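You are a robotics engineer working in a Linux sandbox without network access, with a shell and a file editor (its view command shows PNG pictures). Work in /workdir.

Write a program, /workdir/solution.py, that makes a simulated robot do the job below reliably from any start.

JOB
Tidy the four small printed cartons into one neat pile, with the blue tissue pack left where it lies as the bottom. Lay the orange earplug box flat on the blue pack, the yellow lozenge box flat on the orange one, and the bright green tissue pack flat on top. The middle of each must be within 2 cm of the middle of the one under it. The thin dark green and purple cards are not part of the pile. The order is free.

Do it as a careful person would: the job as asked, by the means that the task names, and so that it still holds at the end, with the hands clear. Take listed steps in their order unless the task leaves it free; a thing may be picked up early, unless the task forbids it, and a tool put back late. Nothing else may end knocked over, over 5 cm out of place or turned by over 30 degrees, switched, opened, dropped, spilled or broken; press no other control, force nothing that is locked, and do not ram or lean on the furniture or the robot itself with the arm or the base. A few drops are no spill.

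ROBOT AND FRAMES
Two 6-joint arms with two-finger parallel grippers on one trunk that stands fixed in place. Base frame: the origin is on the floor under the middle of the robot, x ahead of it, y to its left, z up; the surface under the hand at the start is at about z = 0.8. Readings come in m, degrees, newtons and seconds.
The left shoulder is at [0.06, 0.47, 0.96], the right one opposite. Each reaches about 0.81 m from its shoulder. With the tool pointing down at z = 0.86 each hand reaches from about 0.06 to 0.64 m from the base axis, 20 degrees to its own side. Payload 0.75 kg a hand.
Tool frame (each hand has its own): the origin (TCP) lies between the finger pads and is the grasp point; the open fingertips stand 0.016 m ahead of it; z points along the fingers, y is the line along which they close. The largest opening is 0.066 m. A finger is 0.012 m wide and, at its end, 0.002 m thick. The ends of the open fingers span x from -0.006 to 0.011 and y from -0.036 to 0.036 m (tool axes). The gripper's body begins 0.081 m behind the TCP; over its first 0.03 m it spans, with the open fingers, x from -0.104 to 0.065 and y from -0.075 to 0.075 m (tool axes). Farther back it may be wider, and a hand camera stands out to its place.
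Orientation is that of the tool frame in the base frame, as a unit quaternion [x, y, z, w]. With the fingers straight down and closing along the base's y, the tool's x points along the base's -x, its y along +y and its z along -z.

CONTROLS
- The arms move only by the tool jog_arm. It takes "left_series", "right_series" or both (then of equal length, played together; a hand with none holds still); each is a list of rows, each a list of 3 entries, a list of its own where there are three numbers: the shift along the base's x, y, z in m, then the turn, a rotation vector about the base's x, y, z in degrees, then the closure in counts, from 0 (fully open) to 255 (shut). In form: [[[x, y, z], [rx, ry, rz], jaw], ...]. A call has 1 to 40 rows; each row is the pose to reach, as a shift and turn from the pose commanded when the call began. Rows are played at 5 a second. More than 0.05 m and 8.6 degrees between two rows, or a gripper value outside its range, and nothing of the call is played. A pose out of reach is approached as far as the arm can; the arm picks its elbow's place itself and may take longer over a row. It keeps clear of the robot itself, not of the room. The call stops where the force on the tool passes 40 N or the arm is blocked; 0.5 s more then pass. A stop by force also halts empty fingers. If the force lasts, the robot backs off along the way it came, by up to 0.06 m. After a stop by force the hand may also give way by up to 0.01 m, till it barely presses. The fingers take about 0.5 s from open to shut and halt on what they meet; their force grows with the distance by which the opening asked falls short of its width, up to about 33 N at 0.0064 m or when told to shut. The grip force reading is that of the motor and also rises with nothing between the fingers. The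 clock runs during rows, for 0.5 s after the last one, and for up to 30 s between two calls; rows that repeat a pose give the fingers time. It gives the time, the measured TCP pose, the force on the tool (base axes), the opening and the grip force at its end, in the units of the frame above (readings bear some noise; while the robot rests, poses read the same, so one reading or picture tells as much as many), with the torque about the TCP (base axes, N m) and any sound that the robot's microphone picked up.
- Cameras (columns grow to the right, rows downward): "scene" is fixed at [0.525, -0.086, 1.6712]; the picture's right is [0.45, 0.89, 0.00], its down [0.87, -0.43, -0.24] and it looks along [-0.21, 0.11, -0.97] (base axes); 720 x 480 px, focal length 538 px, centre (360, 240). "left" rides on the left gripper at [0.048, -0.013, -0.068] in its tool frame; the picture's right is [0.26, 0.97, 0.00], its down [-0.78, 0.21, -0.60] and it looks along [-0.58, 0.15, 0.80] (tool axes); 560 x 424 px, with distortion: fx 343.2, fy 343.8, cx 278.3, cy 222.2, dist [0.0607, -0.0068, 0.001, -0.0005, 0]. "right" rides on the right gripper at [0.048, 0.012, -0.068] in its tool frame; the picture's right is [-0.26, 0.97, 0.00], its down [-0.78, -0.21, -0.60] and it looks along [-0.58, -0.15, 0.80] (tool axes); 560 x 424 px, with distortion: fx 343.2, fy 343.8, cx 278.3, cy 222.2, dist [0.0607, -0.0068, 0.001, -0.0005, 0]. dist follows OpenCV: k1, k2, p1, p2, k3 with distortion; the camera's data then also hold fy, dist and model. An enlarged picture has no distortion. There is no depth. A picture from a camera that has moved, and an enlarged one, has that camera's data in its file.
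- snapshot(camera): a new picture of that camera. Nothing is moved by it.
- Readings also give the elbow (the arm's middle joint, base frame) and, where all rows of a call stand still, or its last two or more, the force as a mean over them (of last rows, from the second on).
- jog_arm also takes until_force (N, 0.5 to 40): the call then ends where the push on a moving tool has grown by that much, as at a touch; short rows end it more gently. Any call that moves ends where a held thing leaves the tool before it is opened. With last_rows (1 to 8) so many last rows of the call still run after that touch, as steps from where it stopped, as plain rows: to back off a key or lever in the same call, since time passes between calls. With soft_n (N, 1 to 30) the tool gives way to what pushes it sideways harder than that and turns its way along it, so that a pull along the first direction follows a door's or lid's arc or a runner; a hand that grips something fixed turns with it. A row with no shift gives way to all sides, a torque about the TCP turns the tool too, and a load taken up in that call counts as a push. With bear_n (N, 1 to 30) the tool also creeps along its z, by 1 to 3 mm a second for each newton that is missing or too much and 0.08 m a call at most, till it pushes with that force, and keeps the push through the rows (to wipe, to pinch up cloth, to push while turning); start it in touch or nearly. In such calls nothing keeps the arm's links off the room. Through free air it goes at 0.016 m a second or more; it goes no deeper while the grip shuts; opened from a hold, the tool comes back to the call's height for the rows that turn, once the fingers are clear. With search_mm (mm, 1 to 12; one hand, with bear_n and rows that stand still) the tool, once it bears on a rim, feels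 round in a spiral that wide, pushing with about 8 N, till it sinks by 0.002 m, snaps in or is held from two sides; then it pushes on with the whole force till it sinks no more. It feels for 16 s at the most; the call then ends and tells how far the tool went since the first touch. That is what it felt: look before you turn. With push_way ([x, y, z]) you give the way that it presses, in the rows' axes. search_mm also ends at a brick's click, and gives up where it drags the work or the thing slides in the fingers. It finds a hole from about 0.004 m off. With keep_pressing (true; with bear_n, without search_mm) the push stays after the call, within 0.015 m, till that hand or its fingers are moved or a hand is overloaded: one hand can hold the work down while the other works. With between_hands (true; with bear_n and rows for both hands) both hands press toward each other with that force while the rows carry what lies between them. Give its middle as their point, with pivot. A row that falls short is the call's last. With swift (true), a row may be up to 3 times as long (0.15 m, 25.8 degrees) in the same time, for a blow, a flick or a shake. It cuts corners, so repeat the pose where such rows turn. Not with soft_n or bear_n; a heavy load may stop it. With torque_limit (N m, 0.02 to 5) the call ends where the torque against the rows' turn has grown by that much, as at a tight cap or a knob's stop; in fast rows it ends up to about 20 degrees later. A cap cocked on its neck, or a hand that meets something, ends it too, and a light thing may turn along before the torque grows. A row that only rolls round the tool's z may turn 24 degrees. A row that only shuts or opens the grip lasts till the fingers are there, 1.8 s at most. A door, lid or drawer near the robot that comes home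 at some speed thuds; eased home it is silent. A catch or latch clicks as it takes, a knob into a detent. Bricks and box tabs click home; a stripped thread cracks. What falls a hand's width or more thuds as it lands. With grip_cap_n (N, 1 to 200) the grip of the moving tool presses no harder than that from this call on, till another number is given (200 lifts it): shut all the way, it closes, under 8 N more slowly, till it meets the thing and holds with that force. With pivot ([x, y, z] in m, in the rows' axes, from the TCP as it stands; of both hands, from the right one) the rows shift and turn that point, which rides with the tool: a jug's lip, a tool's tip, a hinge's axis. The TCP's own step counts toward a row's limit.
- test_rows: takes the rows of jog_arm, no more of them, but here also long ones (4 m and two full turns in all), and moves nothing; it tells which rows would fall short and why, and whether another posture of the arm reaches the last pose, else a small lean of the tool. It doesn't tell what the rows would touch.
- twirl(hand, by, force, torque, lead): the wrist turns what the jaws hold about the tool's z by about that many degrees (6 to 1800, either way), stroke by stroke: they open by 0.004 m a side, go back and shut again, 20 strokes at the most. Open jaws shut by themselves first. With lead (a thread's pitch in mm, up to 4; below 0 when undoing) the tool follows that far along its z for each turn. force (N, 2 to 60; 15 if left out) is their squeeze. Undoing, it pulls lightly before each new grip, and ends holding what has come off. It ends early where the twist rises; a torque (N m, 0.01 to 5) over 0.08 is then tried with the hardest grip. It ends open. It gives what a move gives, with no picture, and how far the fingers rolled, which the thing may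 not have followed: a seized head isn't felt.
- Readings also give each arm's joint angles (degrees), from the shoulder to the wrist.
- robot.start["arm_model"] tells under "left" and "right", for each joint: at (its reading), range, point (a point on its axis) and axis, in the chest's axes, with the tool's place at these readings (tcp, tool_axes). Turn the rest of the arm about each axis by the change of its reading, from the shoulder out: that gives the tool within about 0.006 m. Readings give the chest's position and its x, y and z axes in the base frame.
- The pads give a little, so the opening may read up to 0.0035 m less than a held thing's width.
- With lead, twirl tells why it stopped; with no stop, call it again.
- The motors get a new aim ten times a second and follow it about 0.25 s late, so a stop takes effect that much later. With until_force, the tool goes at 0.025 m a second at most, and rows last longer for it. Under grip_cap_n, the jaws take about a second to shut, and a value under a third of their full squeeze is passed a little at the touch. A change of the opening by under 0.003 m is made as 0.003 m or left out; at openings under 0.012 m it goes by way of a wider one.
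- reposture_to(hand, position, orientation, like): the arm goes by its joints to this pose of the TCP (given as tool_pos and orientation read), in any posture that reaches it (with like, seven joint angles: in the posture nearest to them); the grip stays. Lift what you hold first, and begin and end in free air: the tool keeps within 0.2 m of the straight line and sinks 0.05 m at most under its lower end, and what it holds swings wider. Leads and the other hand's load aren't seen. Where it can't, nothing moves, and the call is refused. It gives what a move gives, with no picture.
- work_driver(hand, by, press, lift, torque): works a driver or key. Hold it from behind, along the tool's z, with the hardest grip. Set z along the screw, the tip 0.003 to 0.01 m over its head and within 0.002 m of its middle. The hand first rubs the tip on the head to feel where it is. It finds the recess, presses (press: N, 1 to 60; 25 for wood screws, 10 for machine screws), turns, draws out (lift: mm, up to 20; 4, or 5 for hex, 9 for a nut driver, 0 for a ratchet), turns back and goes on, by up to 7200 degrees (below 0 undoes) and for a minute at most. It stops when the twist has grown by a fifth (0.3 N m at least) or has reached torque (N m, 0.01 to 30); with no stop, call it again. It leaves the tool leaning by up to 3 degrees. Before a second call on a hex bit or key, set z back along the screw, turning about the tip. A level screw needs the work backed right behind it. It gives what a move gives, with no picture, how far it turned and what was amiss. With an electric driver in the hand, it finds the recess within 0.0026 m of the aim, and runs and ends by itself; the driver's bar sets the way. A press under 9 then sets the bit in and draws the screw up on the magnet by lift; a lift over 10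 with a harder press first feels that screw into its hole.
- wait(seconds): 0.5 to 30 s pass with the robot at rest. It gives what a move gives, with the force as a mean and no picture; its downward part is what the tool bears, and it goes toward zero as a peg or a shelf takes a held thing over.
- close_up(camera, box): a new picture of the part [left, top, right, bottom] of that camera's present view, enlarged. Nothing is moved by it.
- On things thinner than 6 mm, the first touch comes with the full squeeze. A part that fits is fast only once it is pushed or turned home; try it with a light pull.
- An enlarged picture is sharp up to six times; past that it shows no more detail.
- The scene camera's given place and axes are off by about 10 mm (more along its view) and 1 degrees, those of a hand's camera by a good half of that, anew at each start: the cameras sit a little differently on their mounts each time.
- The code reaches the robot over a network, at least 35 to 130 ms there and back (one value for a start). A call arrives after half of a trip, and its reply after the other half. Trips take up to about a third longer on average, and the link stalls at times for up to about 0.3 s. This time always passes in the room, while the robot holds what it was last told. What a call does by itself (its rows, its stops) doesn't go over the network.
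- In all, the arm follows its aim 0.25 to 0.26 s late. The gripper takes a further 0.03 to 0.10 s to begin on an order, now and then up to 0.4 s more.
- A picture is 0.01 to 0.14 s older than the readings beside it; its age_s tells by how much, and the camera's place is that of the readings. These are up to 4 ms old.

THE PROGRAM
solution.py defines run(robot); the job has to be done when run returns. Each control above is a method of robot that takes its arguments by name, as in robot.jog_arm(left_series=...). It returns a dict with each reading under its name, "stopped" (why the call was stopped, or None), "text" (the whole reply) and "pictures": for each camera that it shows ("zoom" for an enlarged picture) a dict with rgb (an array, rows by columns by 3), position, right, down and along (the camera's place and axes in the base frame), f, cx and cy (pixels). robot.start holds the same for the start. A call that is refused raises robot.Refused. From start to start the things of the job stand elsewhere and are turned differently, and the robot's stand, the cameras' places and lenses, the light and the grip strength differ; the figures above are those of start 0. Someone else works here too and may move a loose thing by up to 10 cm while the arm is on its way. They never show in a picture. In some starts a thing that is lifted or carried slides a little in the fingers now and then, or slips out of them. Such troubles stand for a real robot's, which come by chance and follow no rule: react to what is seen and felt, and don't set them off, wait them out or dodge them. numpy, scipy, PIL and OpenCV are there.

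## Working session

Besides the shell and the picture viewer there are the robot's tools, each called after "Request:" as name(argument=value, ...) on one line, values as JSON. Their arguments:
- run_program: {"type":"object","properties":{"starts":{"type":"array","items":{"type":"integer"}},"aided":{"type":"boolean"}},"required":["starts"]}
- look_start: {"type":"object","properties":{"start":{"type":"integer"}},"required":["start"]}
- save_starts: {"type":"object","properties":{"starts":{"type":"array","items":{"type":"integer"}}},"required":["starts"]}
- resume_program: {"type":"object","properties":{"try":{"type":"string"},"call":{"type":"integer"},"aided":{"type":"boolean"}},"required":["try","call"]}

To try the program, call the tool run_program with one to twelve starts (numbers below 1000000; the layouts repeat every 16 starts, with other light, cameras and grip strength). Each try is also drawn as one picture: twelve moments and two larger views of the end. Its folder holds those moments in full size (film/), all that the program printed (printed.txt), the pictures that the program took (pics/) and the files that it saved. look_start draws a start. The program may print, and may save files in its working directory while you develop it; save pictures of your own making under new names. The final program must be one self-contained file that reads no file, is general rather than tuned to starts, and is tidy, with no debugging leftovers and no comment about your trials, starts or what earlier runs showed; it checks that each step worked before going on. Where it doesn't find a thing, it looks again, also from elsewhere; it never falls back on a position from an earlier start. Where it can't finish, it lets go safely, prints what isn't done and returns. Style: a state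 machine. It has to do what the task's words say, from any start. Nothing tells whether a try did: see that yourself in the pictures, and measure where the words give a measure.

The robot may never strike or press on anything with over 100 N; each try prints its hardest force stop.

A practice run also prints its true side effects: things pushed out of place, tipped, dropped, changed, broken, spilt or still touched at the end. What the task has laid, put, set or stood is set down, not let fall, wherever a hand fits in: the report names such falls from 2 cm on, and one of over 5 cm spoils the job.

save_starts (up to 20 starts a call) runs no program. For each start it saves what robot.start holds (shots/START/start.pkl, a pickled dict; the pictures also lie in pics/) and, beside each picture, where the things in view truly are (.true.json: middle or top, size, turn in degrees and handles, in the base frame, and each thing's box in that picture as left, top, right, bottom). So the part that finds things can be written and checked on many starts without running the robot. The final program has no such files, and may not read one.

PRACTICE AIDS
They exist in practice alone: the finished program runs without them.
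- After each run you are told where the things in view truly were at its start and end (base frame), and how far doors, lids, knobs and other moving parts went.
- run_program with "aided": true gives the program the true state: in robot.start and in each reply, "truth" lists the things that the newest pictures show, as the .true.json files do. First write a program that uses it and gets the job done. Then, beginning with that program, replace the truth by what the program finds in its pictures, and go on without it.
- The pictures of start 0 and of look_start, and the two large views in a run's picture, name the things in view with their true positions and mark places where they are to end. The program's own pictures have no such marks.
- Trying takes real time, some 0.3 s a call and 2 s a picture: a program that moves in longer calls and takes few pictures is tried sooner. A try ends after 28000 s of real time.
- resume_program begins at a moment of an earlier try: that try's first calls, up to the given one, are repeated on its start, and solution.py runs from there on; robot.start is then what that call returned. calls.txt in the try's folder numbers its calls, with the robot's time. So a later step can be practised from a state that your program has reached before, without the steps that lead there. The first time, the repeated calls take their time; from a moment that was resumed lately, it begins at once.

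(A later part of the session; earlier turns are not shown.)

```bash
cd /workdir && cat src/e_*.py src/f_*.py
```

```text
# ---------------------------------------------------------------- the arms

DOWN = np.diag([-1.0, 1.0, -1.0])  # the tool's axes with the fingers straight down
UPPER_ARM, FOREARM, WRIST_TO_TCP = np.hypot(0.06, 0.3), 0.3, 0.2
LONGEST_ROW = 0.048, 8.2
SAG = np.array([[0, 1.15, 0, 0, 0, 0], [0, 0.68, 0.42, 0, 0, 0]])  # degrees, with upper arm and forearm held level
SLACK = np.array([0.15, 0.4, 0.32, 0.1, 0.2, 0.12])  # degrees by which friction makes an unloaded joint trail its aim


class Trouble(Exception):
    """A step didn't work out; the job goes on from a fresh look."""


def tool_axes(yaw, pitch):
    """The tool's axes; at a positive pitch the fingers point ahead along the yaw."""
    return turn("z", yaw) @ turn("y", -pitch) @ DOWN


def frames(positions, axes):
    poses = np.tile(np.eye(4), (len(axes), 1, 1))
    poses[:, :3, :3], poses[:, :3, 3] = axes, positions
    return poses


def line(start, end, stride):
    """Evenly spaced tool poses from start to end."""
    step = step_between(start, end)
    count = int(effort(step, stride)) + 1
    return nudged(start, np.arange(1, count + 1)[:, None] / count * step)


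def effort(steps, stride, swing=6.0):
    """How many rows each step takes, if a row shifts by stride or turns by swing."""
    return np.maximum(np.linalg.norm(steps[..., :3], axis=-1) / stride, np.linalg.norm(steps[..., 3:], axis=-1) / swing)


def forearms(joints):
    return Rotation.from_euler("ZY", np.c_[joints[:, 0], joints[:, 1] + joints[:, 2]], degrees=True)


class Arm:
    """The geometry of one arm. Its joints are the waist, the leans of upper arm and forearm, and the wrist's three."""

    def __init__(self, shoulder):
        self.shoulder = shoulder

    def wrists(self, poses):
        return poses[:, :3, 3] - WRIST_TO_TCP * poses[:, :3, 2]

    def arm_joints(self, wrists):
        """The first three joints' angles that bring the wrist to these places."""
        x, y, z = (wrists - self.shoulder).T
        reach = np.clip(np.sqrt(x * x + y * y + z * z), 0.05, UPPER_ARM + FOREARM - 1e-4)
        lean = np.arctan2(np.hypot(x, y), z) - np.arccos(
            (UPPER_ARM ** 2 + reach ** 2 - FOREARM ** 2) / (2 * UPPER_ARM * reach))
        bend = np.arccos((reach ** 2 - UPPER_ARM ** 2 - FOREARM ** 2) / (2 * UPPER_ARM * FOREARM))
        return np.degrees(np.c_[np.arctan2(y, x), lean, bend])

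    def joints(self, poses):
        arm = self.arm_joints(self.wrists(poses))
        wrist = forearms(arm).inv().as_matrix() @ poses[:, :3, :3]
        return np.c_[arm, np.degrees(np.c_[np.arctan2(wrist[:, 1, 2], wrist[:, 0, 2]), np.arccos(np.clip(wrist[:, 2, 2], -1, 1)),
                                           np.arctan2(wrist[:, 2, 1], -wrist[:, 2, 0])])]

    def within_reach(self, pose):
        """The pose, leaned toward the shoulder by as much as it takes to reach it."""
        axis = np.cross(pose[:3, 2], pose[:3, 3] - self.shoulder)
        poses = nudged(pose, np.arange(0, 12.1, 0.5)[:, None] * np.r_[0, 0, 0, axis / np.linalg.norm(axis)])
        reached = np.linalg.norm(self.wrists(poses) - self.shoulder, axis=1) < UPPER_ARM + FOREARM - 0.007
        return poses[reached.argmax() if reached.any() else -1]

    def elbows(self, joints):
        return self.shoulder + Rotation.from_euler("ZY", joints[:, :2], degrees=True).apply(UPPER_ARM * UP)

    def poses(self, joints):
        forearm = forearms(joints)
        tool = forearm * Rotation.from_euler("ZYZ", joints[:, 3:], degrees=True)
        return frames(self.elbows(joints) + forearm.apply(FOREARM * UP) + tool.apply(WRIST_TO_TCP * UP), tool.as_matrix())

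    def aims(self, joints, drags):
        """The poses to command so that the soft joints, moving in these ways, stand at these angles."""
        sag = np.sin(np.radians(np.cumsum(joints[:, 1:3], axis=1))) @ SAG
        return self.poses(joints - sag + drags * (SLACK + 0.45 * abs(sag)))


class Hand(Arm):
    """One arm with its gripper and camera. Its poses are shifted so that they agree with the scene camera's."""

    def __init__(self, robot, name):
        start = robot.start
        super().__init__(np.array(start["chest position"]) + start["arm_model"][name]["point"][1])
        self.robot, self.name, self.side = robot, name, np.sign(self.shoulder[1])
        self.shift, self.aligned = np.zeros(3), False
        self.jaw = 0
        self.drag = np.zeros(6)  # the way in which each joint last moved, from -1 to 1
        self.mount, self.mount_support = None, 0.0
        self._note(start)

    @property
    def park(self):
        return frame(self.shift + (0.0, 0.26 * self.side, TABLE + 0.15), tool_axes(-105 * self.side, 0))

    @property
    def plate(self):
        """The plate that carries the arms, as an obstacle."""
        return box((-0.4, -1, 0), (0.2, 1, TABLE + 0.04), frame(self.shift))

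    def realign(self, shift):
        self.shift, self.shoulder, self.pose = self.shift + shift, self.shoulder + shift, shifted(self.pose, shift)
        self.aligned = True

    def _note(self, reading):
        axes = Rotation.from_quat(reading[f"{self.name}_orientation"]).as_matrix()
        self.pose = frame(self.shift + reading[f"{self.name}_tool_pos"], axes)
        self.width = reading[f"{self.name}_grip_width"]

    def _play(self, steps, **options):
        rows = []
        for last, step in zip(np.r_[np.zeros((1, 6)), steps], steps):
            rows += list(np.linspace(last, step, int(effort(step - last, *LONGEST_ROW)) + 2)[1:])
        series = [[row[:3].tolist(), row[3:].tolist(), self.jaw] for row in rows]
        reading = self.robot.jog_arm(**{f"{self.name}_series": series}, **options)
        self._note(reading)
        if reading["stopped"]:
            raise Trouble(f"the {self.name} arm was stopped: {reading['stopped']}")

    def follow(self, path):
        """Moves through closely spaced poses, a few at a time, so that errors don't add up."""
        for part in np.array_split(path, (len(path) + 9) // 10):
            joints, drags = self.joints(np.r_[self.pose[None], part]), [self.drag]
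            for change in np.diff(joints, axis=0):
                drags.append(np.clip(drags[-1] + change / 0.12, -1, 1))
            self.drag, aims = drags[-1], self.aims(joints, np.array(drags))
            self._play(step_between(aims[0], np.r_[aims[1:], aims[-1:]]))

    def go(self, goal, stride=0.028):
        self.follow(line(self.pose, goal, stride))

    def settle(self, goal, stride=0.028, within=0.002, tries=4):
        """Goes to a pose nearby and corrects what the soft joints leave over."""
        for _ in range(tries):
            error = step_between(self.pose, goal)
            if abs(error[:3]).max() < within and np.linalg.norm(error[3:]) < 1.0:
                return
            self.go(goal, stride)

    def set_jaw(self, jaw, **options):
        self.jaw = jaw
        self._play(np.zeros((3, 6)), **options)

    def look(self):
        """A view from the hand's camera; the open fingers in it tell how the camera sits on its mount."""
        picture = self.robot.snapshot(camera=self.name)["pictures"][self.name]
        if self.mount is None or (self.jaw == 0 and self.mount_support < 0.88):
            mount, support = find_mount(View(picture), shifted(self.pose, -self.shift))
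            if self.mount is None or support > self.mount_support:
                self.mount, self.mount_support = mount, support
        view = View(picture)
        view.pose = self.pose @ self.mount
        for side in (-1, 1):
            view.hidden |= view.silhouette(apply(self.pose, finger_corners(side, self.width)))
        return view

    def draw_back(self):
        """From the starting pose straight back from the table, and on to the parking place."""
        x, y, z = self.pose[:3, 3]
        self.go(frame((min(x, 0.19), self.side * np.clip(self.side * y, 0.15, 0.24), max(z, TABLE + 0.2)), self.pose[:3, :3]))
        self.go(self.park)

# ---------------------------------------------------------------- planning

PAD = np.array([0.005, 0.0, 0.008])  # the middle of the finger pads in the tool frame
NEAR_GAZE, FAR_GAZE = ((-0.03, 0, 0.1), 10), ((-0.09, 0, 0.18), -15)  # a point in the tool frame to look at, and a pitch
TIP_HEIGHT = 0.0055  # how far the fingertips stay above a carton's underside
BACK_OFF, LIFT = 0.05, 0.03  # the straight ways to and from a carton: along the fingers, and upward
PUSHING_WIDTH, PUSH = 0.022, 0.07  # the opening with which the fingers push a carton, and how far
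HOPELESS = 60.0  # a cost at which a pose is not worth trying
WORKING, TRAVELLING = (0.008, -0.002, 0.004), (0.025, 0.003, 0.035)  # room from things, wanted and least; from the table
DETOURS = list(itertools.product((-0.08, 0, 0.08), (-0.08, 0, 0.08), (-0.02, 0.02, 0.06, 0.12))) + [(0, 0, 0)]
REGRIP_COST = 3.5  # the cost of putting a carton down on the way, to take it anew


def gripper_balls(width):
    """Balls (x, y, z, radius in the tool frame) that wrap the fingers and the gripper's body."""
    balls = [(*point, 0.0) for side in (-1, 1) for share in (0, 0.15, 0.3, 0.5, 0.75, 1)
             for point in np.average(finger_corners(side, width).reshape(2, 4, 3), 0, (1 - share, share))]
    for side in (-1, 1):
        balls += [(0.034, side * 0.048, -0.055, 0.01), (0.054, side * 0.0135, -0.076, 0.016)]
        balls += [(side * (0.032 - 0.17 * abs(y)), y, z, 0.006) for y in np.linspace(-0.072, 0.072, 7) for z in (-0.084, -0.102)]
        balls += [(x, side * 0.018, z, 0.006) for x in (-0.108, -0.085, -0.062) for z in (-0.098, -0.132)]
    return np.array(balls + [(0, 0, z, 0.042) for z in (-0.13, -0.165, -0.2)])


def holds():
    """The ways to hold a carton across its width, as the tool's poses in the carton's frame, and their costs."""
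    poses, costs = [], []
    for pitch, along in itertools.product(range(-30, 56, 5), (0, -0.01, 0.01, -0.02, 0.02)):
        axes = tool_axes(0, pitch)
        height = TIP_HEIGHT - HALF[2] - (FINGER[:4] @ axes[2]).min()
        poses.append(frame((along - axes[0] @ PAD, 0, height), axes))
        costs.append(((pitch - 12) / 45) ** 2 + (along / 0.016) ** 2)
    return np.array(poses), np.array(costs)


def leeways(rolls=(0,), skews=(0,), sideways=(0,)):
    """Small departures from a carton's pose, either way round, and their costs."""
    poses, costs = [], []
    for half_turn, roll, skew, aside in itertools.product((0, 180), rolls, skews, sideways):
        axes = turn("z", half_turn + skew) @ turn("x", roll)
        poses.append(frame((0, aside, height_of(frame(axes=axes)) - HALF[2]), axes))
        costs.append((roll / 7) ** 2 + 1.6 * (abs(skew) / 10) ** 0.9 + (aside / 0.005) ** 2)
    return np.array(poses), np.array(costs)


RANDOM = np.random.default_rng(0)
BALLS, PUSHING_BALLS = gripper_balls(OPENING), gripper_balls(PUSHING_WIDTH)
HOLDS, HOLD_COSTS = holds()
EXACT = leeways()
PICKING = leeways((0, -5, 5, -10, 10), (0, -8, 8), (0, -0.003, 0.003))
LAYING = leeways((0, -5, 5, -10, 10, -15, 15), (0, -6, 6, -12, 12, -20, 20, -30, 30, -45, 45, -65, 65, 90))


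def shortfall(margin, wanted, least):
    """A cost that is 0 at the wanted margin, 1 at the least one, and soars beyond that."""
    share = np.maximum((wanted - margin) / (wanted - least), 0)
    return share ** 2 + 200 * np.maximum(share - 1, 0) ** 2


def backed_off(poses, distance=BACK_OFF):
    return poses @ frame((0, 0, -distance))


def raised(poses, height):
    return frame((0, 0, height)) @ poses


@dataclass(eq=False)
class Move:
    name: str  # the carton that is moved
    onto: str  # the carton that it goes on, or None for the table
    target: np.ndarray  # the pose that it is to have
    hand: Hand
    hold: np.ndarray  # the tool's pose in the carton's frame
    picking: np.ndarray  # the leeway taken at either end
    laying: np.ndarray
    cost: float
    shove: np.ndarray = None  # for a carton that is pushed instead, the way of the push in its own frame

    @property
    def half_turn(self):
        """The turn of the carton's own frame, if it is taken the other way round."""
        return frame(axes=turn("z", 180 * (self.picking[0, 0] < 0)))

    @property
    def laid(self):
        """The carton's own frame within the target's."""
        return self.laying @ self.half_turn


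class Planner:
    """Chooses grips and routes that keep the arms within their reach and clear of things."""

    def __init__(self, room, cartons, failures=()):
        """failures lists the moves that didn't work out; similar ones are shunned."""
        self.room, self.cartons, self.failures = room, cartons, failures

    def things(self, without=None):
        return self.room.low + [(pose, HALF) for name, pose in self.cartons.items() if name != without]

    def cost(self, hand, poses, things, clear=WORKING, balls=BALLS):
        """How awkward each tool pose is."""
        joints = hand.joints(poses)
        cost = (shortfall(UPPER_ARM + FOREARM - np.linalg.norm(hand.wrists(poses) - hand.shoulder, axis=1), 0.06, 0.011)
                + shortfall(175 - abs(joints[:, [3, 5]]).max(1), 25, 9) + shortfall(126 - joints[:, 4], 18, 7)
                + shortfall(joints[:, 4], 32, 16) + shortfall(81 - joints[:, 1], 10, 3) + shortfall(160 - joints[:, 2], 15, 3))
        good = cost < HOPELESS
        points, wrists, elbows = apply(poses[good], balls[:, :3]), hand.wrists(poses[good]), hand.elbows(joints[good])
        forearm = wrists[:, None] + np.linspace(0, 1, 7)[:, None] * (elbows - wrists)[:, None]
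        tall = np.minimum((gaps(points, self.room.tall) - balls[:, 3]).min(1), gaps(forearm, self.room.tall).min(1) - 0.04)
        floor = (points[..., 2] - balls[:, 3]).min(1) - TABLE
        cost[good] += (2 * shortfall(tall - 0.03 * (not hand.aligned), 0.03, 0.008) + shortfall(floor, clear[2], 0.0005)
                       + shortfall((gaps(points, things + [hand.plate]) - balls[:, 3]).min(1), *clear[:2]))
        return cost

    def berths(self, hand, carton, leeway, things):
        """For each hold, the least cost of working at a carton with this pose, and the leeway that gives it."""
        poses = (carton @ leeway[0][None] @ HOLDS[:, None]).reshape(-1, 4, 4)
        cost = self.cost(hand, poses, things)
        good = cost < HOPELESS
        for way in (backed_off(poses[good]), raised(poses[good], LIFT)) if good.any() else ():
            cost[good] = np.maximum(cost[good], self.cost(hand, way, things))
        cost = cost.reshape(len(HOLDS), -1) + leeway[1]
        return cost.min(1), leeway[0][cost.argmin(1)]

    def _shunned(self, name, hand, holds):
        return sum(0.5 * np.exp(-(np.linalg.norm(step_between(move.hold, holds)[..., 3:], axis=-1) / 15) ** 2)
                   for move in self.failures if move.name == name and move.hand is hand)

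    def _best(self, name, onto, target, picks, lays):
        options = []
        for hand in picks:
            costs = picks[hand][0] + lays[hand][0] + HOLD_COSTS + self._shunned(name, hand, HOLDS)
            k = costs.argmin()
            options.append(Move(name, onto, target, hand, HOLDS[k], picks[hand][1][k], lays[hand][1][k], costs[k]))
        return min(options, key=lambda move: move.cost)

    def lookouts(self):
        """Places on the table which, looked at from above, show all of it that the arms can reach."""
        return [apply(self.room.edge, np.array([x, y, 0])) for y in (0.0, -0.2, 0.22) for x in (-0.29, -0.11)]

    def vantage(self, hand, place, gaze):
        """A good pose for looking at a place, and its cost."""
        point, pitch = gaze
        yaws, leans = np.array(list(itertools.product(range(-90, 91, 15), (-10, 0, 10)))).T
        axes = np.array([tool_axes(yaw, pitch + lean) for yaw, lean in zip(yaws, leans)])
        poses = frames(place - axes @ point, axes)
        costs = self.cost(hand, poses, self.things(), TRAVELLING) + (leans / 20) ** 2 + (yaws / 180) ** 2
        costs += shortfall(gaps(place, self.room.tall), 0.2, 0.0) + 0.2 * RANDOM.random(len(costs))
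        return poses[costs.argmin()], costs.min()

    def free_spots(self, name):
        """Poses on the open table where the carton could be put down."""
        for x, y in itertools.product(np.arange(0.28, 0.56, 0.055), np.arange(-0.18, 0.19, 0.06)):
            place = np.array([[x, y, TABLE + HALF[2]]])
            if self.room.within(place[0], 0.07) and gaps(place, self.things(name) + self.room.tall)[0] > 0.065:
                yield from (lying(x, y, yaw) for yaw in (0, 45, -45))

    def move(self, hands, name, onto):
        """The next move toward having a carton lie on another one; onto None only clears it away."""
        things = self.things(name)
        picks = {hand: self.berths(hand, self.cartons[name], PICKING, things) for hand in hands}
        options = []
        if onto:
            target = raised(self.cartons[onto], THICKNESS)
            lays = {hand: self.berths(hand, target, LAYING, things) for hand in hands}
            options.append(self._best(name, onto, target, picks, lays))
            if options[0].cost < REGRIP_COST + 1:
                return options[0]
        for spot in self.free_spots(name):
            stops = {hand: self.berths(hand, spot, EXACT, things) for hand in hands}
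            options.append(self._best(name, None, spot, picks, stops))
            options[-1].cost += apart(spot, self.cartons[name])
            if onto:
                options[-1].cost += REGRIP_COST + self._best(name, onto, target, stops, lays).cost
        return min(options, key=lambda move: move.cost, default=None)

    def push(self, hands, name):
        """A push with the fingertips that tips a standing carton over, or slides a hemmed-in one clear."""
        pose, things, options = self.cartons[name], self.things(name), []
        standing, points = tilt(pose) > 70, apply(pose, SKIN)
        for side, axis in itertools.product((-1, 1), (2,) if standing else (0, 1)):
            yaw = np.degrees(np.arctan2(side * pose[1, axis], side * pose[0, axis]))
            way = turn("z", yaw)[:, 0]
            tip = pose[:3, 3] + way * (((points - pose[:3, 3]) @ way).min() - 0.012) + standing * (height_of(pose) - 0.014) * UP
            lane = points + np.linspace(0.02, PUSH + standing * height_of(pose), 6)[:, None, None] * way
            squeeze = gaps(lane, things + self.room.tall).min() - min(gaps(points, things).min(), 0)
            if squeeze < -0.003 or not self.room.within(lane, 0.0).all():
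                continue
            for hand, pitch in itertools.product(hands, (5, 20, 35, 50)):
                axes = tool_axes(yaw, pitch)
                start = frame(tip - axes @ FINGER[0], axes)
                path, hold = line(start, shifted(start, PUSH * way), 0.01), np.linalg.inv(pose) @ start
                cost = (self.cost(hand, np.array([start, backed_off(start)]), self.things()).max()
                        + self.cost(hand, np.r_[path, backed_off(path[-1:], 0.03)], things, balls=PUSHING_BALLS).max()
                        + ((pitch - 25) / 30) ** 2 + shortfall(gaps(lane[-1], things + self.room.tall).min(), 0.04, -0.01))
                options.append(Move(name, None, pose, hand, hold, np.eye(4), np.eye(4),
                                    cost + self._shunned(name, hand, hold), PUSH * way @ pose[:3, :3]))
        return min(options, key=lambda move: move.cost, default=None)

    def put_aside(self, hand, name, in_hand):
        """The handiest free pose on the table for a carton that is in the hand."""
        spots = np.array([spot @ leeway for spot in self.free_spots(name) for leeway in EXACT[0]])
        poses = spots @ np.linalg.inv(in_hand)
        costs = self.cost(hand, poses, self.things(name), (0.008, -0.002, 0.002))
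        return spots[np.argmin(costs + 0.05 * effort(step_between(hand.pose, poses), 0.028))]

    def route(self, hand, goal, carried=None, in_hand=None):
        """Closely spaced tool poses on the least awkward of many ways to the goal."""
        balls, things = BALLS, self.things(carried)
        if carried:
            points = apply(in_hand, np.array(list(itertools.product((-1, -0.5, 0, 0.5, 1), (-1, 0, 1), (-1, 1)))) * HALF)
            balls = np.r_[BALLS, np.c_[points, np.zeros(len(points))]]
        ends = [np.array([raised(pose, rise) for rise in (0, 0.03, 0.07)]) for pose in (hand.pose, goal)]
        outs, intos = (np.c_[hand.wrists(poses), hand.joints(poses)[:, 3:]] for poses in ends)
        ways = np.array([(outs[0], out, (outs[0] + intos[0]) / 2 + (*detour, 0, 0, 0), into, intos[0])
                         for out, into, detour in itertools.product(outs, intos, DETOURS)])
        paths = sweep(hand, ways, (2, 14, 14, 2))
        rows = effort(step_between(paths[:, :-1].reshape(-1, 4, 4), paths[:, 1:].reshape(-1, 4, 4)), 0.028).reshape(len(ways), -1)
        costs = self.cost(hand, paths.reshape(-1, 4, 4), things, TRAVELLING, balls).reshape(len(ways), -1)
        toll = 0.1
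        if carried:
            toll = toll + 3 * (paths[:, 1:, 2, 3] - TABLE) + 0.5 * ~self.room.within(paths[:, 1:, :3, 3], 0.04)
        best = np.argmin(((costs[:, 1:] + toll) * rows).sum(1))
        if costs[best].max() > HOPELESS + max(costs[best, 0], costs[best, -1]):
            raise Trouble(f"there is no clear way for the {hand.name} arm")
        path = sweep(hand, ways[best][None], (20, 150, 150, 20))[0]
        progress = np.cumsum(effort(step_between(path[:-1], path[1:]), 0.02 if carried else 0.028))
        return path[1:][np.searchsorted(progress, np.linspace(0, progress[-1], int(progress[-1]) + 2)[1:])]


def sweep(arm, ways, counts):
    """Tool poses along ways whose corners give the wrist's place and its three angles, which keeps the wrist from flipping."""
    legs = [np.linspace(ways[:, leg], ways[:, leg + 1], count, endpoint=False, axis=1) for leg, count in enumerate(counts)]
    points = np.concatenate(legs + [ways[:, -1:]], axis=1).reshape(-1, 6)
    return arm.poses(np.c_[arm.arm_joints(points[:, :3]), points[:, 3:]]).reshape(len(ways), -1, 4, 4)
```

```bash
cd /workdir && cat src/g_*.py; cat my/dev.py
```

```text
# ---------------------------------------------------------------- the job

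GRIP_FORCE = 8.0
CENTRED = 0.012  # a carton that lies farther off the middle of the one under it is laid again
MAX_TROUBLES, MAX_MOVES = 14, 24
ROUGH = (0.008, 0.008, 0.006, 4, 4, 4)  # how well a carton's pose is known at a hand's first look, and at later ones
FINE = (0.003, 0.003, 0.003, 2, 2, 2)
JUST_GRIPPED = (0.002, 0.002, 0.002, 4, 0.5, 4)  # and in the tool frame once the fingers have shut on it


class State(Enum):
    START = auto()
    PARK = auto()
    SURVEY = auto()
    SEARCH = auto()
    ALIGN = auto()
    PLAN = auto()
    SIGHT_BASE = auto()
    APPROACH = auto()
    PUSH = auto()
    GRASP = auto()
    CARRY = auto()
    SET_DOWN = auto()
    RELEASE = auto()
    RECOVER = auto()
    PUT_ASIDE = auto()
    GIVE_UP = auto()
    END = auto()


def lies_on(upper, lower):
    return apart(upper, lower) < CENTRED and level_of(upper) == level_of(lower) + 1 and tilt(upper) < FLAT


def hover(pose, distance=BACK_OFF):
    return raised(backed_off(pose, distance), 0.012)


def squared(in_hand):
    """A carton's pose in the tool frame once the fingers have centred it and turned it square to them."""
    across = in_hand[:3, 1]
    axes = Rotation.align_vectors((0, np.sign(across[1]), 0), across)[0].as_matrix() @ in_hand[:3, :3]
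    return frame(in_hand[:3, 3] * (1, 0, 1), axes)


class Job:
    def __init__(self, robot):
        self.robot = robot
        self.hands = [Hand(robot, name) for name in HANDS]
        self.scene = SceneCamera(robot)
        self.room = None
        self.mismatch = None  # a hand, a carton and the shift that would make the hand see it where the survey did
        self.cartons = {}  # poses by colour, as the last survey showed them
        self.prints = {}  # the cartons' printed faces, by colour
        self.move = None  # the move that is under way
        self.source = self.target = None  # its carton's poses at either end, as the hand's camera showed them
        self.in_hand = None  # that carton's pose in the tool frame while it is held
        self.failures = []  # the moves that didn't work out
        self.troubles = []  # the states in which something went wrong
        self.moves = 0

    def run(self):
        state = State.START
        while state is not State.END:
            try:
                state = getattr(self, state.name.lower())()
            except (Trouble, self.robot.Refused) as trouble:
                print(f"{state.name}: {trouble}")
                self.troubles.append(state)
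                if state is State.GIVE_UP:
                    return
                state = State.RECOVER if len(self.troubles) < MAX_TROUBLES else State.GIVE_UP

    # ---- states

    def start(self):
        for hand in self.hands:
            hand.draw_back()
        return State.SURVEY

    def park(self):
        for hand in self.hands:
            if apart(hand.pose, hand.park) > 0.04:
                self._travel(hand, hand.park)
        return State.SURVEY

    def survey(self):
        """With both arms out of sight, finds the cartons; this also shows whether the last move has worked."""
        wide, earlier = self.scene.wide(), self.cartons
        self.cartons, self.prints = self.scene.survey(wide, earlier, self.move and self.move.name, self.room)
        self.room, self.move = Room(wide, list(self.cartons.values())), None
        if self.mismatch:
            (hand, name, shift), self.mismatch = self.mismatch, None
            if name in self.cartons and apart(self.cartons[name], earlier[name]) < 0.005:
                hand.realign(shift)
        if self.prints and not all(hand.aligned for hand in self.hands):
            return State.ALIGN
        return State.SEARCH if len(self.cartons) < len(PILE) else State.PLAN

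    def search(self):
        """Looks over the table with the hands' cameras for what the scene camera doesn't show."""
        for spot in self._planner().lookouts():
            vantages = {hand: self._planner().vantage(hand, spot, FAR_GAZE) for hand in self.hands}
            hand = min(vantages, key=lambda hand: vantages[hand][1])
            if vantages[hand][1] > HOPELESS:
                continue
            self._travel(hand, vantages[hand][0])
            view = hand.look()
            for name in set(PILE) - set(self.cartons):
                found = locate(view, lambda place: view, name, 0, self._planner().things(), self.room.allows)
                if found:
                    self.cartons[name], self.prints[name] = found
            self._travel(hand, hand.park)
            if len(self.cartons) == len(PILE):
                return State.PLAN
        if State.SEARCH in self.troubles:
            return State.GIVE_UP
        raise Trouble("not in sight: " + ", ".join(name for name in PILE if name not in self.cartons))

    def align(self):
        """Looks at the most open carton with a hand's camera, to learn how its places differ from the scene camera's."""
        hand = next(hand for hand in self.hands if not hand.aligned)
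        vantages = {name: self._planner().vantage(hand, self.cartons[name][:3, 3], NEAR_GAZE) for name in self.prints}
        name = min(vantages, key=lambda name: vantages[name][1])
        self._travel(hand, vantages[name][0])
        self._note_mismatch(hand, name, self._sight(hand, name, self.cartons[name], ROUGH, 0.1))
        return State.PARK

    def plan(self):
        if not self._todo():
            offsets = (f"{1000 * apart(self.cartons[a], self.cartons[b]):.0f}" for a, b in zip(PILE, PILE[1:]))
            print(f"The pile is complete; its cartons lie {', '.join(offsets)} mm off each other's middles.")
            return State.END
        self.move = next((move for move in self._choices() if move and move.cost < HOPELESS), None)
        self.moves += 1
        if self.move is None or self.moves > MAX_MOVES:
            print("There is no good way to go on.")
            return State.GIVE_UP
        self.target = self.move.target
        return State.SIGHT_BASE if self.move.onto else State.APPROACH

    def sight_base(self):
        """Measures the top of the pile with the empty hand, from the posture in which it will lay the carton."""
        move, hand, base = self.move, self.move.hand, self.cartons[self.move.onto]
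        self._travel(hand, hover(base @ move.laying @ move.hold))
        base = self._sight(hand, move.onto, base, ROUGH, 0.03)
        hand.settle(hand.within_reach(hover(base @ move.laying @ move.hold, 0.04)), within=0.004)
        self.target = self._sight(hand, move.onto, base, FINE, 0.01) @ frame(THICKNESS * UP)
        return State.APPROACH

    def approach(self):
        """Brings the open fingers to the carton, looking at it anew on the way."""
        move, hand, pose = self.move, self.move.hand, self.cartons[self.move.name]
        grip = move.picking @ move.hold
        self._travel(hand, hover(pose @ grip))
        pose = self._sight(hand, move.name, pose, ROUGH, 0.03)
        for distance in (0.045, 0.025):
            hand.settle(hand.within_reach(backed_off(pose @ grip, distance)), 0.012)
            pose = self._sight(hand, move.name, pose, FINE, 0.01)
        goal = hand.within_reach(pose @ grip)
        hand.go(goal, 0.008)
        if (goal[:3, 3] - hand.pose[:3, 3]) @ goal[:3, 2] > 0.009:
            raise Trouble(f"the fingers don't get down beside the {move.name} carton")
        hand.settle(goal, 0.008, 0.0025, 2)
        self.source = pose
        return State.GRASP if move.shove is None else State.PUSH

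    def push(self):
        hand = self.move.hand
        hand.set_jaw(round(255 * (1 - PUSHING_WIDTH / OPENING)), grip_cap_n=GRIP_FORCE)
        hand.go(shifted(hand.pose, self.source[:3, :3] @ self.move.shove), 0.006)
        hand.go(hand.within_reach(raised(backed_off(hand.pose, 0.03), 0.02)), 0.01)
        self._let_go(hand)
        return State.PARK

    def grasp(self):
        """Shuts the fingers, notes how the carton looks between them, and lifts it."""
        move, hand = self.move, self.move.hand
        hand.set_jaw(255, grip_cap_n=GRIP_FORCE)
        self.in_hand = squared(np.linalg.inv(hand.pose) @ self.source)
        fit = self._held_fit()
        self.prints[move.name] += read_print(fit.view, fit.near(self.in_hand, JUST_GRIPPED).pose)
        hand.go(hand.within_reach(raised(hand.pose, LIFT)), 0.01)
        self._measure_hold()
        return State.CARRY

    def carry(self):
        move = self.move
        self._carry_over(self.target @ move.laid)
        if move.onto and self.scene.has_moved(move.onto, self.cartons[move.onto], self.room):
            raise Trouble(f"the {move.onto} carton has been moved")
        return State.SET_DOWN

    def set_down(self):
        move, planner = self.move, self._planner()
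        tool = move.target @ move.laid @ np.linalg.inv(self.in_hand)
        if planner.cost(move.hand, tool[None], planner.things(move.name))[0] > 2 * HOPELESS:
            raise Trouble(f"the {move.name} carton has slid too far between the fingers")
        self._lower(self.target @ move.laid, 0.007 if move.onto else 0.018)
        self.cartons[move.name] = move.target @ move.laid
        return State.RELEASE

    def release(self):
        self._let_go(self.move.hand)
        return State.PARK

    def recover(self):
        if self._holds():
            if self.troubles[-1] is not State.PUT_ASIDE:
                return State.PUT_ASIDE
            self._feel_down(TABLE - 0.02)
        if self.move and self.move not in self.failures:
            self.failures.append(self.move)
        for hand in self.hands:
            if hand.jaw or hand.pose[2, 3] < TABLE + 0.13:
                self._let_go(hand)
        return State.PARK if self.room else State.START

    def put_aside(self):
        """Sets the held carton down on the open table."""
        hand, name = self.move.hand, self.move.name
        self.failures.append(self.move)
        hand.go(hand.within_reach(raised(hand.pose, LIFT)), 0.01)
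        self._measure_hold()
        spot = self._planner().put_aside(hand, name, self.in_hand)
        self._carry_over(spot)
        self._lower(spot, 0.018)
        self.cartons[name] = spot
        return State.RELEASE

    def give_up(self):
        print("Not done: " + ", ".join(f"the {name} carton isn't on the pile" for name in self._todo()) + ".")
        if self._holds():
            self._feel_down(TABLE - 0.02)
        for hand in self.hands:
            if hand.jaw or hand.pose[2, 3] < TABLE + 0.13:
                self._let_go(hand)
        return State.END

    # ---- steps that the states share

    def _planner(self):
        return Planner(self.room, self.cartons, self.failures)

    def _todo(self):
        """The cartons that are not yet piled, the lowest first."""
        for count, (lower, upper) in enumerate(zip(PILE, PILE[1:]), 1):
            if not (lower in self.cartons and upper in self.cartons and lies_on(self.cartons[upper], self.cartons[lower])):
                return PILE[count:]
        return ()

    def _choices(self):
        """Moves that bring the job on, the best kind first: pile a carton, push it free, or clear away another one."""
        planner, todo, poses = self._planner(), self._todo(), self.cartons
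        name, onto = todo[0], PILE[PILE.index(todo[0]) - 1]
        misplaced = [other for other in todo if tilt(poses[other]) > FLAT or level_of(poses[other]) > 0]
        if misplaced:
            name, onto = max(misplaced, key=lambda other: poses[other][2, 3]), None
        yield planner.move(self.hands, name, onto)
        if level_of(poses[name]) == 0:
            yield planner.push(self.hands, name)
        for other in todo:
            if other != name and other in self.prints:
                yield planner.move(self.hands, other, None)

    def _travel(self, hand, goal):
        carried = self.move.name if self.in_hand is not None and hand is self.move.hand else None
        hand.follow(self._planner().route(hand, goal, carried, self.in_hand))
        hand.settle(goal, within=0.005, tries=2)

    def _sight(self, hand, name, expected, spread, tolerance):
        """A carton's pose as the hand's camera shows it, if it still lies about where it is expected."""
        fit = CartonFit(hand.look(), name, faces=self.prints.get(name, ()))
        sighting = fit.near(expected, spread)
        if sighting.match < 0.95:
            guesses = [frame((*place[:2], expected[2, 3]), expected[:3, :3]) for place in fit.patches(expected[2, 3] + HALF[2])]
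            guesses = [expected] + [guess for guess in guesses if apart(guess, expected) < tolerance + 0.03][:2]
            sighting = max([sighting] + [fit.near(guess, 1.6 * np.array(spread)) for guess in guesses],
                           key=lambda option: option.merit)
        change = step_between(expected, sighting.pose)
        if sighting.match < 0.78 or abs(change[2]) > 0.02 or np.linalg.norm(change[3:]) > 18:
            raise Trouble(f"the {name} carton isn't seen where it lay")
        if np.linalg.norm(change[:2]) > tolerance:
            self._note_mismatch(hand, name, sighting.pose)
            raise Trouble(f"the {name} carton is seen {1000 * np.linalg.norm(change[:2]):.0f} mm from where it lay")
        top = [face for face in fit.faces if face[0][2]]
        self.prints[name] = top + [face for face in read_print(fit.view, sighting.pose) if not (top and face[0][2])]
        return sighting.pose

    def _note_mismatch(self, hand, name, seen):
        """If the next survey shows the carton unmoved, the difference is the hand's own error."""
        surveyed, tip = self.cartons[name], hand.pose[:3, 3]
        upright = Rotation.align_vectors(surveyed[:3, 2], seen[:3, 2])[0]
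        self.mismatch = hand, name, (surveyed[:3, 3] - tip - upright.apply(seen[:3, 3] - tip)) * (1, 1, 0)

    def _holds(self):
        return self.in_hand is not None and abs(self.move.hand.width - 2 * HALF[1]) < 0.006

    def _check_hold(self):
        if not self._holds():
            raise Trouble(f"the {self.move.name} carton isn't between the fingers")

    def _held_fit(self):
        self._check_hold()
        view = self.move.hand.look()
        view.pose = self.move.hand.mount
        return HeldFit(view, self.move.name, faces=self.prints[self.move.name])

    def _measure_hold(self):
        self.in_hand = self._held_fit().track(self.in_hand, -self.move.hand.pose[2, :3])

    def _carry_over(self, place):
        hand = self.move.hand
        self._travel(hand, hand.within_reach(raised(place @ np.linalg.inv(self.in_hand), LIFT)))
        self._measure_hold()

    def _lower(self, place, doubt):
        """Lowers the held carton till it rests in this pose, whose height is known to within doubt."""
        hand = self.move.hand
        hand.settle(hand.within_reach(raised(place @ np.linalg.inv(self.in_hand), doubt + 0.004)), 0.008, tries=3)
        self._measure_hold()
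        height = (place @ np.linalg.inv(self.in_hand))[2, 3]
        if not self._feel_down(height - doubt - 0.01):
            raise Trouble(f"nothing bears the {self.move.name} carton")
        if hand.pose[2, 3] > height + doubt + 0.013:
            raise Trouble(f"something is in the way of the {self.move.name} carton")

    def _feel_down(self, lowest):
        """Goes down in small steps and tells whether the hand was held up before it reached this height."""
        hand, lag = self.move.hand, 0.0
        while lag < 0.0045 and hand.pose[2, 3] > lowest:
            before = hand.pose[2, 3]
            hand.go(raised(hand.pose, -0.002))
            self._check_hold()
            lag = max(0.0, lag + 0.0016 - (before - hand.pose[2, 3]))
        return lag >= 0.0045

    def _let_go(self, hand):
        self.in_hand = None
        hand.set_jaw(0)
        if hand.width < OPENING - 0.004:
            hand.set_jaw(0)
        hand.go(backed_off(hand.pose), 0.01)
        hand.go(hand.within_reach(raised(hand.pose, 0.02)))


def run(robot):
    Job(robot).run()


# ---------------- development harness (not part of the final program)
import pickle, time, traceback
LOG=[]; NOW={}
def _rec(kind,**k): LOG.append(dict(kind=kind,t=NOW.get('t'),n=NOW.get('n'),state=NOW.get('state'),**k))
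class _Spy:
    def __init__(s,robot): s._r=robot; s.start=robot.start; s.Refused=robot.Refused; NOW['n']=0
    def __getattr__(s,name):
        f=getattr(s._r,name)
        def call(**k):
            NOW['n']+=1; r=f(**k); NOW['t']=r.get('t',NOW.get('t'))
            if 'left_wrist_force' in r: NOW['F']={h:np.array(r[h+'_wrist_force']) for h in HANDS}
            if 'truth' in r: NOW['truth']=r['truth']
            _rec('call',name=name,args=k,reply={a:b for a,b in r.items() if a not in('pictures','text','truth')},
                 truth=[t for t in r.get('truth',[]) if t.get('size',[0,0,0])[2]==.025 or 'pack' in t['name'] or 'box' in t['name']],
                 pics={c:dict(p,rgb=cv2.imencode('.png',p['rgb'])[1]) for c,p in r.get('pictures',{}).items()})
            return r
        return call
def _wrap(cls,name,after):
    f=getattr(cls,name)
    def g(self,*a,**k):
        out=f(self,*a,**k); after(self,out,*a,**k); return out
    setattr(cls,name,g)
_wrap(CartonFit,'__init__',lambda s,out,view,name,*a,**k:setattr(s,'_name',name))
def _sv(s): return None if s is None else dict(pose=s.pose,support=s.support,seen=s.seen,printed=s.printed,ridges=s.ridges,fill=s.fill,cover=s.cover)
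_wrap(CartonFit,'near',lambda s,out,prior,spread:_rec('near',prior=prior,spread=spread,cam=s.view.pose,name=s._name,faces=[(n,f.points,f.inward,f.rim,f.change) for n,f in s.faces],**_sv(out)))
_wrap(CartonFit,'at_rest',lambda s,out,pose,things:_rec('rest',prior=pose,cam=s.view.pose,name=s._name,**_sv(out)))
_wrap(SceneCamera,'survey',lambda s,out,wide,earlier,handled,room:_rec('survey',cartons=dict(out[0]),earlier=dict(earlier),handled=handled,room=room and dict(room.__dict__),corr=np.zeros(3)))
_wrap(Hand,'look',lambda s,out:_rec('look',hand=s.name,tool=s.pose,mount=s.mount,ms=s.mount_support,width=s.width))
_wrap(Hand,'follow',lambda s,out,path:_rec('follow',hand=s.name,goal=path[-1],pose=s.pose,force=NOW.get('F',{}).get(s.name),rows=len(path)))
def _state(name):
    f=getattr(Job,name)
    def g(self):
        NOW['state']=name
        try: return f(self)
        finally:
            m=self.move
            _rec('state',cartons=dict(self.cartons),in_hand=self.in_hand,source=self.source,target=self.target,corr=np.r_[self.hands[0].shift[:2],self.hands[1].shift[:2]],
                 room=self.room and dict(self.room.__dict__),move=m and dict(m.__dict__,hand=m.hand.name))
    setattr(Job,name,g)
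for _s in State:
    if _s is not State.END: _state(_s.name.lower())
_wrap(HeldFit,'track',lambda s,out,pose,down:_rec('track',prior=pose,pose=out))
#HOOK
def run(robot):
    try: Job(_Spy(robot)).run()
    finally: pickle.dump(LOG,open('log.pkl','wb'))
```

Request:
run_program(starts=[1,4,5,8,9,11,12,15,17,28,49,22], aided=true)

```text
start 1: the program ran to its end; ended at 215 s after 167 calls; force stops 0; side effects: none; picture: runs/014_start1/film.png
truly, at the start (base frame, m): earplug box middle [0.406, -0.158, 0.812], turned 90.0 degrees; tissue pack middle [0.57, 0.061, 0.812], turned -58.0 degrees; lozenge box middle [0.436, 0.087, 0.812], turned 90.0 degrees; tissue pack middle [0.319, -0.005, 0.812], turned 90.0 degrees; calculator plus key middle [0.341, 0.279, 0.824], slid to -0.0 (shut 0.0, open 0.002); calculator minus key middle [0.373, 0.279, 0.824], slid to -0.0 (shut 0.0, open 0.002); calculator times key middle [0.405, 0.279, 0.824], slid to -0.0 (shut 0.0, open 0.002); calculator divide key middle [0.437, 0.279, 0.824], slid to -0.0 (shut 0.0, open 0.002); calculator equals key middle [0.341, 0.313, 0.824], slid to -0.0 (shut 0.0, open 0.002); calculator three key middle [0.373, 0.313, 0.824], slid to -0.0 (shut 0.0, open 0.002); calculator six key middle [0.405, 0.313, 0.824], slid to -0.0 (shut 0.0, open 0.002); calculator nine key middle [0.437, 0.313, 0.824], slid to -0.0 (shut 0.0, open 0.002); calculator zero key middle [0.341, 0.347, 0.824], slid to -0.0 (shut 0.0, open 0.002); calculator two key middle [0.373, 0.347, 0.824], slid to -0.0 (shut 0.0, open 0.002); arcade game left button middle [0.385, -0.37, 0.882], slid to -0.0 (shut 0.0, open 0.003); calculator middle [0.42, 0.33, 0.811], turned -90.0 degrees
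truly, at the end (base frame, m): earplug box middle [0.573, 0.06, 0.837], turned 121.0 degrees; tissue pack middle [0.571, 0.063, 0.812], turned -58.0 degrees; lozenge box middle [0.575, 0.059, 0.862], turned 121.0 degrees; tissue pack middle [0.579, 0.062, 0.887], turned 124.0 degrees; calculator plus key middle [0.341, 0.279, 0.824], slid to -0.0 (shut 0.0, open 0.002); calculator equals key middle [0.341, 0.313, 0.824], slid to -0.0 (shut 0.0, open 0.002); calculator zero key middle [0.341, 0.347, 0.824], slid to -0.0 (shut 0.0, open 0.002); calculator clear key middle [0.341, 0.381, 0.824], slid to -0.0 (shut 0.0, open 0.002); calculator minus key middle [0.373, 0.279, 0.824], slid to -0.0 (shut 0.0, open 0.002); calculator three key middle [0.373, 0.313, 0.824], slid to -0.0 (shut 0.0, open 0.002); calculator two key middle [0.373, 0.347, 0.824], slid to -0.0 (shut 0.0, open 0.002); arcade game left button middle [0.385, -0.37, 0.882], slid to -0.0 (shut 0.0, open 0.003); calculator one key middle [0.373, 0.381, 0.824], slid to -0.0 (shut 0.0, open 0.002); arcade game right button middle [0.385, -0.415, 0.882], slid to -0.0 (shut 0.0, open 0.003); calculator times key middle [0.405, 0.279, 0.824], slid to -0.0 (shut 0.0, open 0.002); calculator six key middle [0.405, 0.313, 0.824], slid to -0.0 (shut 0.0, open 0.002)
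truly, parts that move: calculator plus key slides from 0 (shut) to 2 (open) mm: -0 at the start, -0 to -0 on the way, -0 at the end; calculator minus key slides from 0 (shut) to 2 (open) mm: -0 at the start, -0 to -0 on the way, -0 at the end; calculator times key slides from 0 (shut) to 2 (open) mm: -0 at the start, -0 to -0 on the way, -0 at the end; calculator divide key slides from 0 (shut) to 2 (open) mm: -0 at the start, -0 to -0 on the way, -0 at the end; calculator equals key slides from 0 (shut) to 2 (open) mm: -0 at the start, -0 to -0 on the way, -0 at the end; calculator three key slides from 0 (shut) to 2 (open) mm: -0 at the start, -0 to -0 on the way, -0 at the end; calculator six key slides from 0 (shut) to 2 (open) mm: -0 at the start, -0 to -0 on the way, -0 at the end; calculator nine key slides from 0 (shut) to 2 (open) mm: -0 at the start, -0 to -0 on the way, -0 at the end
The pile is complete; its cartons lie 3, 2, 5 mm off each other's middles.

start 4: the program ran to its end; ended at 276 s after 182 calls; force stops 0; side effects: none; picture: runs/014_start4/film.png
truly, at the start (base frame, m): earplug box middle [0.325, -0.035, 0.812], turned 90.0 degrees; tissue pack middle [0.562, 0.143, 0.812], turned 135.0 degrees; lozenge box middle [0.402, 0.204, 0.812], turned 90.0 degrees; tissue pack middle [0.399, 0.046, 0.812], turned 90.0 degrees; calculator divide key middle [0.387, 0.329, 0.824], slid to -0.0 (shut 0.0, open 0.002); calculator nine key middle [0.387, 0.363, 0.824], slid to -0.0 (shut 0.0, open 0.002); calculator eight key middle [0.387, 0.397, 0.824], slid to -0.0 (shut 0.0, open 0.002); calculator times key middle [0.355, 0.329, 0.824], slid to -0.0 (shut 0.0, open 0.002); calculator six key middle [0.355, 0.363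, 0.824], slid to -0.0 (shut 0.0, open 0.002); calculator seven key middle [0.387, 0.431, 0.824], slid to -0.0 (shut 0.0, open 0.002); calculator middle [0.37, 0.38, 0.811], turned -90.0 degrees; calculator minus key middle [0.323, 0.329, 0.824], slid to -0.0 (shut 0.0, open 0.002); calculator three key middle [0.323, 0.363, 0.824], slid to -0.0 (shut 0.0, open 0.002); calculator plus key middle [0.291, 0.329, 0.824], slid to -0.0 (shut 0.0, open 0.002); calculator equals key middle [0.291, 0.363, 0.824], slid to -0.0 (shut 0.0, open 0.002); arcade game left button middle [0.335, -0.32, 0.882], slid to -0.0 (shut 0.0, open 0.003)
truly, at the end (base frame, m): earplug box middle [0.568, 0.143, 0.837], turned 135.0 degrees; tissue pack middle [0.563, 0.143, 0.812], turned 134.0 degrees; lozenge box middle [0.57, 0.143, 0.862], turned 135.0 degrees; tissue pack middle [0.569, 0.143, 0.887], turned 134.0 degrees; calculator plus key middle [0.291, 0.329, 0.824], slid to -0.0 (shut 0.0, open 0.002); calculator equals key middle [0.291, 0.363, 0.824], slid to -0.0 (shut 0.0, open 0.002); calculator minus key middle [0.323, 0.329, 0.824], slid to -0.0 (shut 0.0, open 0.002); calculator three key middle [0.323, 0.363, 0.824], slid to -0.0 (shut 0.0, open 0.002); calculator times key middle [0.355, 0.329, 0.824], slid to -0.0 (shut 0.0, open 0.002); calculator six key middle [0.355, 0.363, 0.824], slid to -0.0 (shut 0.0, open 0.002); calculator middle [0.37, 0.38, 0.811], turned -90.0 degrees; calculator divide key middle [0.387, 0.329, 0.824], slid to -0.0 (shut 0.0, open 0.002); calculator nine key middle [0.387, 0.363, 0.824], slid to -0.0 (shut 0.0, open 0.002)
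truly, parts that move: calculator divide key slides from 0 (shut) to 2 (open) mm: -0 at the start, -0 to -0 on the way, -0 at the end; calculator nine key slides from 0 (shut) to 2 (open) mm: -0 at the start, -0 to -0 on the way, -0 at the end; calculator eight key slides from 0 (shut) to 2 (open) mm: -0 at the start, -0 to -0 on the way, -0 at the end; calculator times key slides from 0 (shut) to 2 (open) mm: -0 at the start, -0 to -0 on the way, -0 at the end; calculator six key slides from 0 (shut) to 2 (open) mm: -0 at the start, -0 to -0 on the way, -0 at the end; calculator seven key slides from 0 (shut) to 2 (open) mm: -0 at the start, -0 to -0 on the way, -0 at the end; calculator minus key slides from 0 (shut) to 2 (open) mm: -0 at the start, -0 to -0 on the way, -0 at the end; calculator three key slides from 0 (shut) to 2 (open) mm: -0 at the start, -0 to -0 on the way, -0 at the end
APPROACH: the orange carton is seen 87 mm from where it lay
The pile is complete; its cartons lie 3, 2, 1 mm off each other's middles.

start 5: the program ran to its end; ended at 318 s after 185 calls; force stops 0; side effects: none; picture: runs/014_start5/film.png
truly, at the start (base frame, m): earplug box middle [0.522, -0.207, 0.812], turned 90.0 degrees; tissue pack middle [0.485, 0.058, 0.812], turned 8.0 degrees; lozenge box middle [0.62, 0.118, 0.812], turned 90.0 degrees; tissue pack middle [0.386, -0.112, 0.812], turned 90.0 degrees; arcade game left button middle [0.385, -0.318, 0.882], slid to -0.0 (shut 0.0, open 0.003); arcade game right button middle [0.385, -0.363, 0.882], slid to -0.0 (shut 0.0, open 0.003); calculator plus key middle [0.341, 0.329, 0.824], slid to -0.0 (shut 0.0, open 0.002); calculator minus key middle [0.373, 0.329, 0.824], slid to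 -0.0 (shut 0.0, open 0.002); calculator times key middle [0.405, 0.329, 0.824], slid to -0.0 (shut 0.0, open 0.002); arcade game middle [0.474, -0.419, 1.013], turned -90.0 degrees; calculator divide key middle [0.437, 0.329, 0.824], slid to -0.0 (shut 0.0, open 0.002); calculator equals key middle [0.341, 0.363, 0.824], slid to -0.0 (shut 0.0, open 0.002); calculator three key middle [0.373, 0.363, 0.824], slid to -0.0 (shut 0.0, open 0.002); arcade game start button middle [0.384, -0.438, 0.882], slid to -0.0 (shut 0.0, open 0.003); calculator six key middle [0.405, 0.363, 0.824], slid to -0.0 (shut 0.0, open 0.002); calculator nine key middle [0.437, 0.363, 0.824], slid to -0.0 (shut 0.0, open 0.002)
truly, at the end (base frame, m): earplug box middle [0.482, 0.06, 0.837], turned -169.0 degrees; tissue pack middle [0.486, 0.058, 0.812], turned 7.0 degrees; lozenge box middle [0.484, 0.06, 0.862], turned 11.0 degrees; tissue pack middle [0.482, 0.057, 0.887], turned -169.0 degrees; calculator plus key middle [0.341, 0.329, 0.824], slid to -0.0 (shut 0.0, open 0.002); calculator equals key middle [0.341, 0.363, 0.824], slid to -0.0 (shut 0.0, open 0.002); calculator zero key middle [0.341, 0.397, 0.824], slid to -0.0 (shut 0.0, open 0.002); calculator minus key middle [0.373, 0.329, 0.824], slid to -0.0 (shut 0.0, open 0.002); calculator clear key middle [0.341, 0.431, 0.824], slid to -0.0 (shut 0.0, open 0.002); calculator three key middle [0.373, 0.363, 0.824], slid to -0.0 (shut 0.0, open 0.002); arcade game left button middle [0.385, -0.318, 0.882], slid to -0.0 (shut 0.0, open 0.003); calculator two key middle [0.373, 0.397, 0.824], slid to -0.0 (shut 0.0, open 0.002); calculator times key middle [0.405, 0.329, 0.824], slid to -0.0 (shut 0.0, open 0.002); calculator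 one key middle [0.373, 0.431, 0.824], slid to -0.0 (shut 0.0, open 0.002); calculator six key middle [0.405, 0.363, 0.824], slid to -0.0 (shut 0.0, open 0.002); calculator five key middle [0.405, 0.397, 0.824], slid to -0.0 (shut 0.0, open 0.002)
truly, parts that move: arcade game left button slides from 0 (shut) to 3 (open) mm: -0 at the start, -0 to -0 on the way, -0 at the end; arcade game right button slides from 0 (shut) to 3 (open) mm: -0 at the start, -0 to -0 on the way, -0 at the end; calculator plus key slides from 0 (shut) to 2 (open) mm: -0 at the start, -0 to -0 on the way, -0 at the end; calculator minus key slides from 0 (shut) to 2 (open) mm: -0 at the start, -0 to -0 on the way, -0 at the end; calculator times key slides from 0 (shut) to 2 (open) mm: -0 at the start, -0 to -0 on the way, -0 at the end; calculator divide key slides from 0 (shut) to 2 (open) mm: -0 at the start, -0 to -0 on the way, -0 at the end; calculator equals key slides from 0 (shut) to 2 (open) mm: -0 at the start, -0 to -0 on the way, -0 at the end; calculator three key slides from 0 (shut) to 2 (open) mm: -0 at the start, -0 to -0 on the way, -0 at the end
APPROACH: the orange carton is seen 54 mm from where it lay
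The pile is complete; its cartons lie 5, 3, 2 mm off each other's middles.

start 8: the program ran to its end; ended at 270 s after 195 calls; force stops 0; side effects: none; picture: runs/014_start8/film.png
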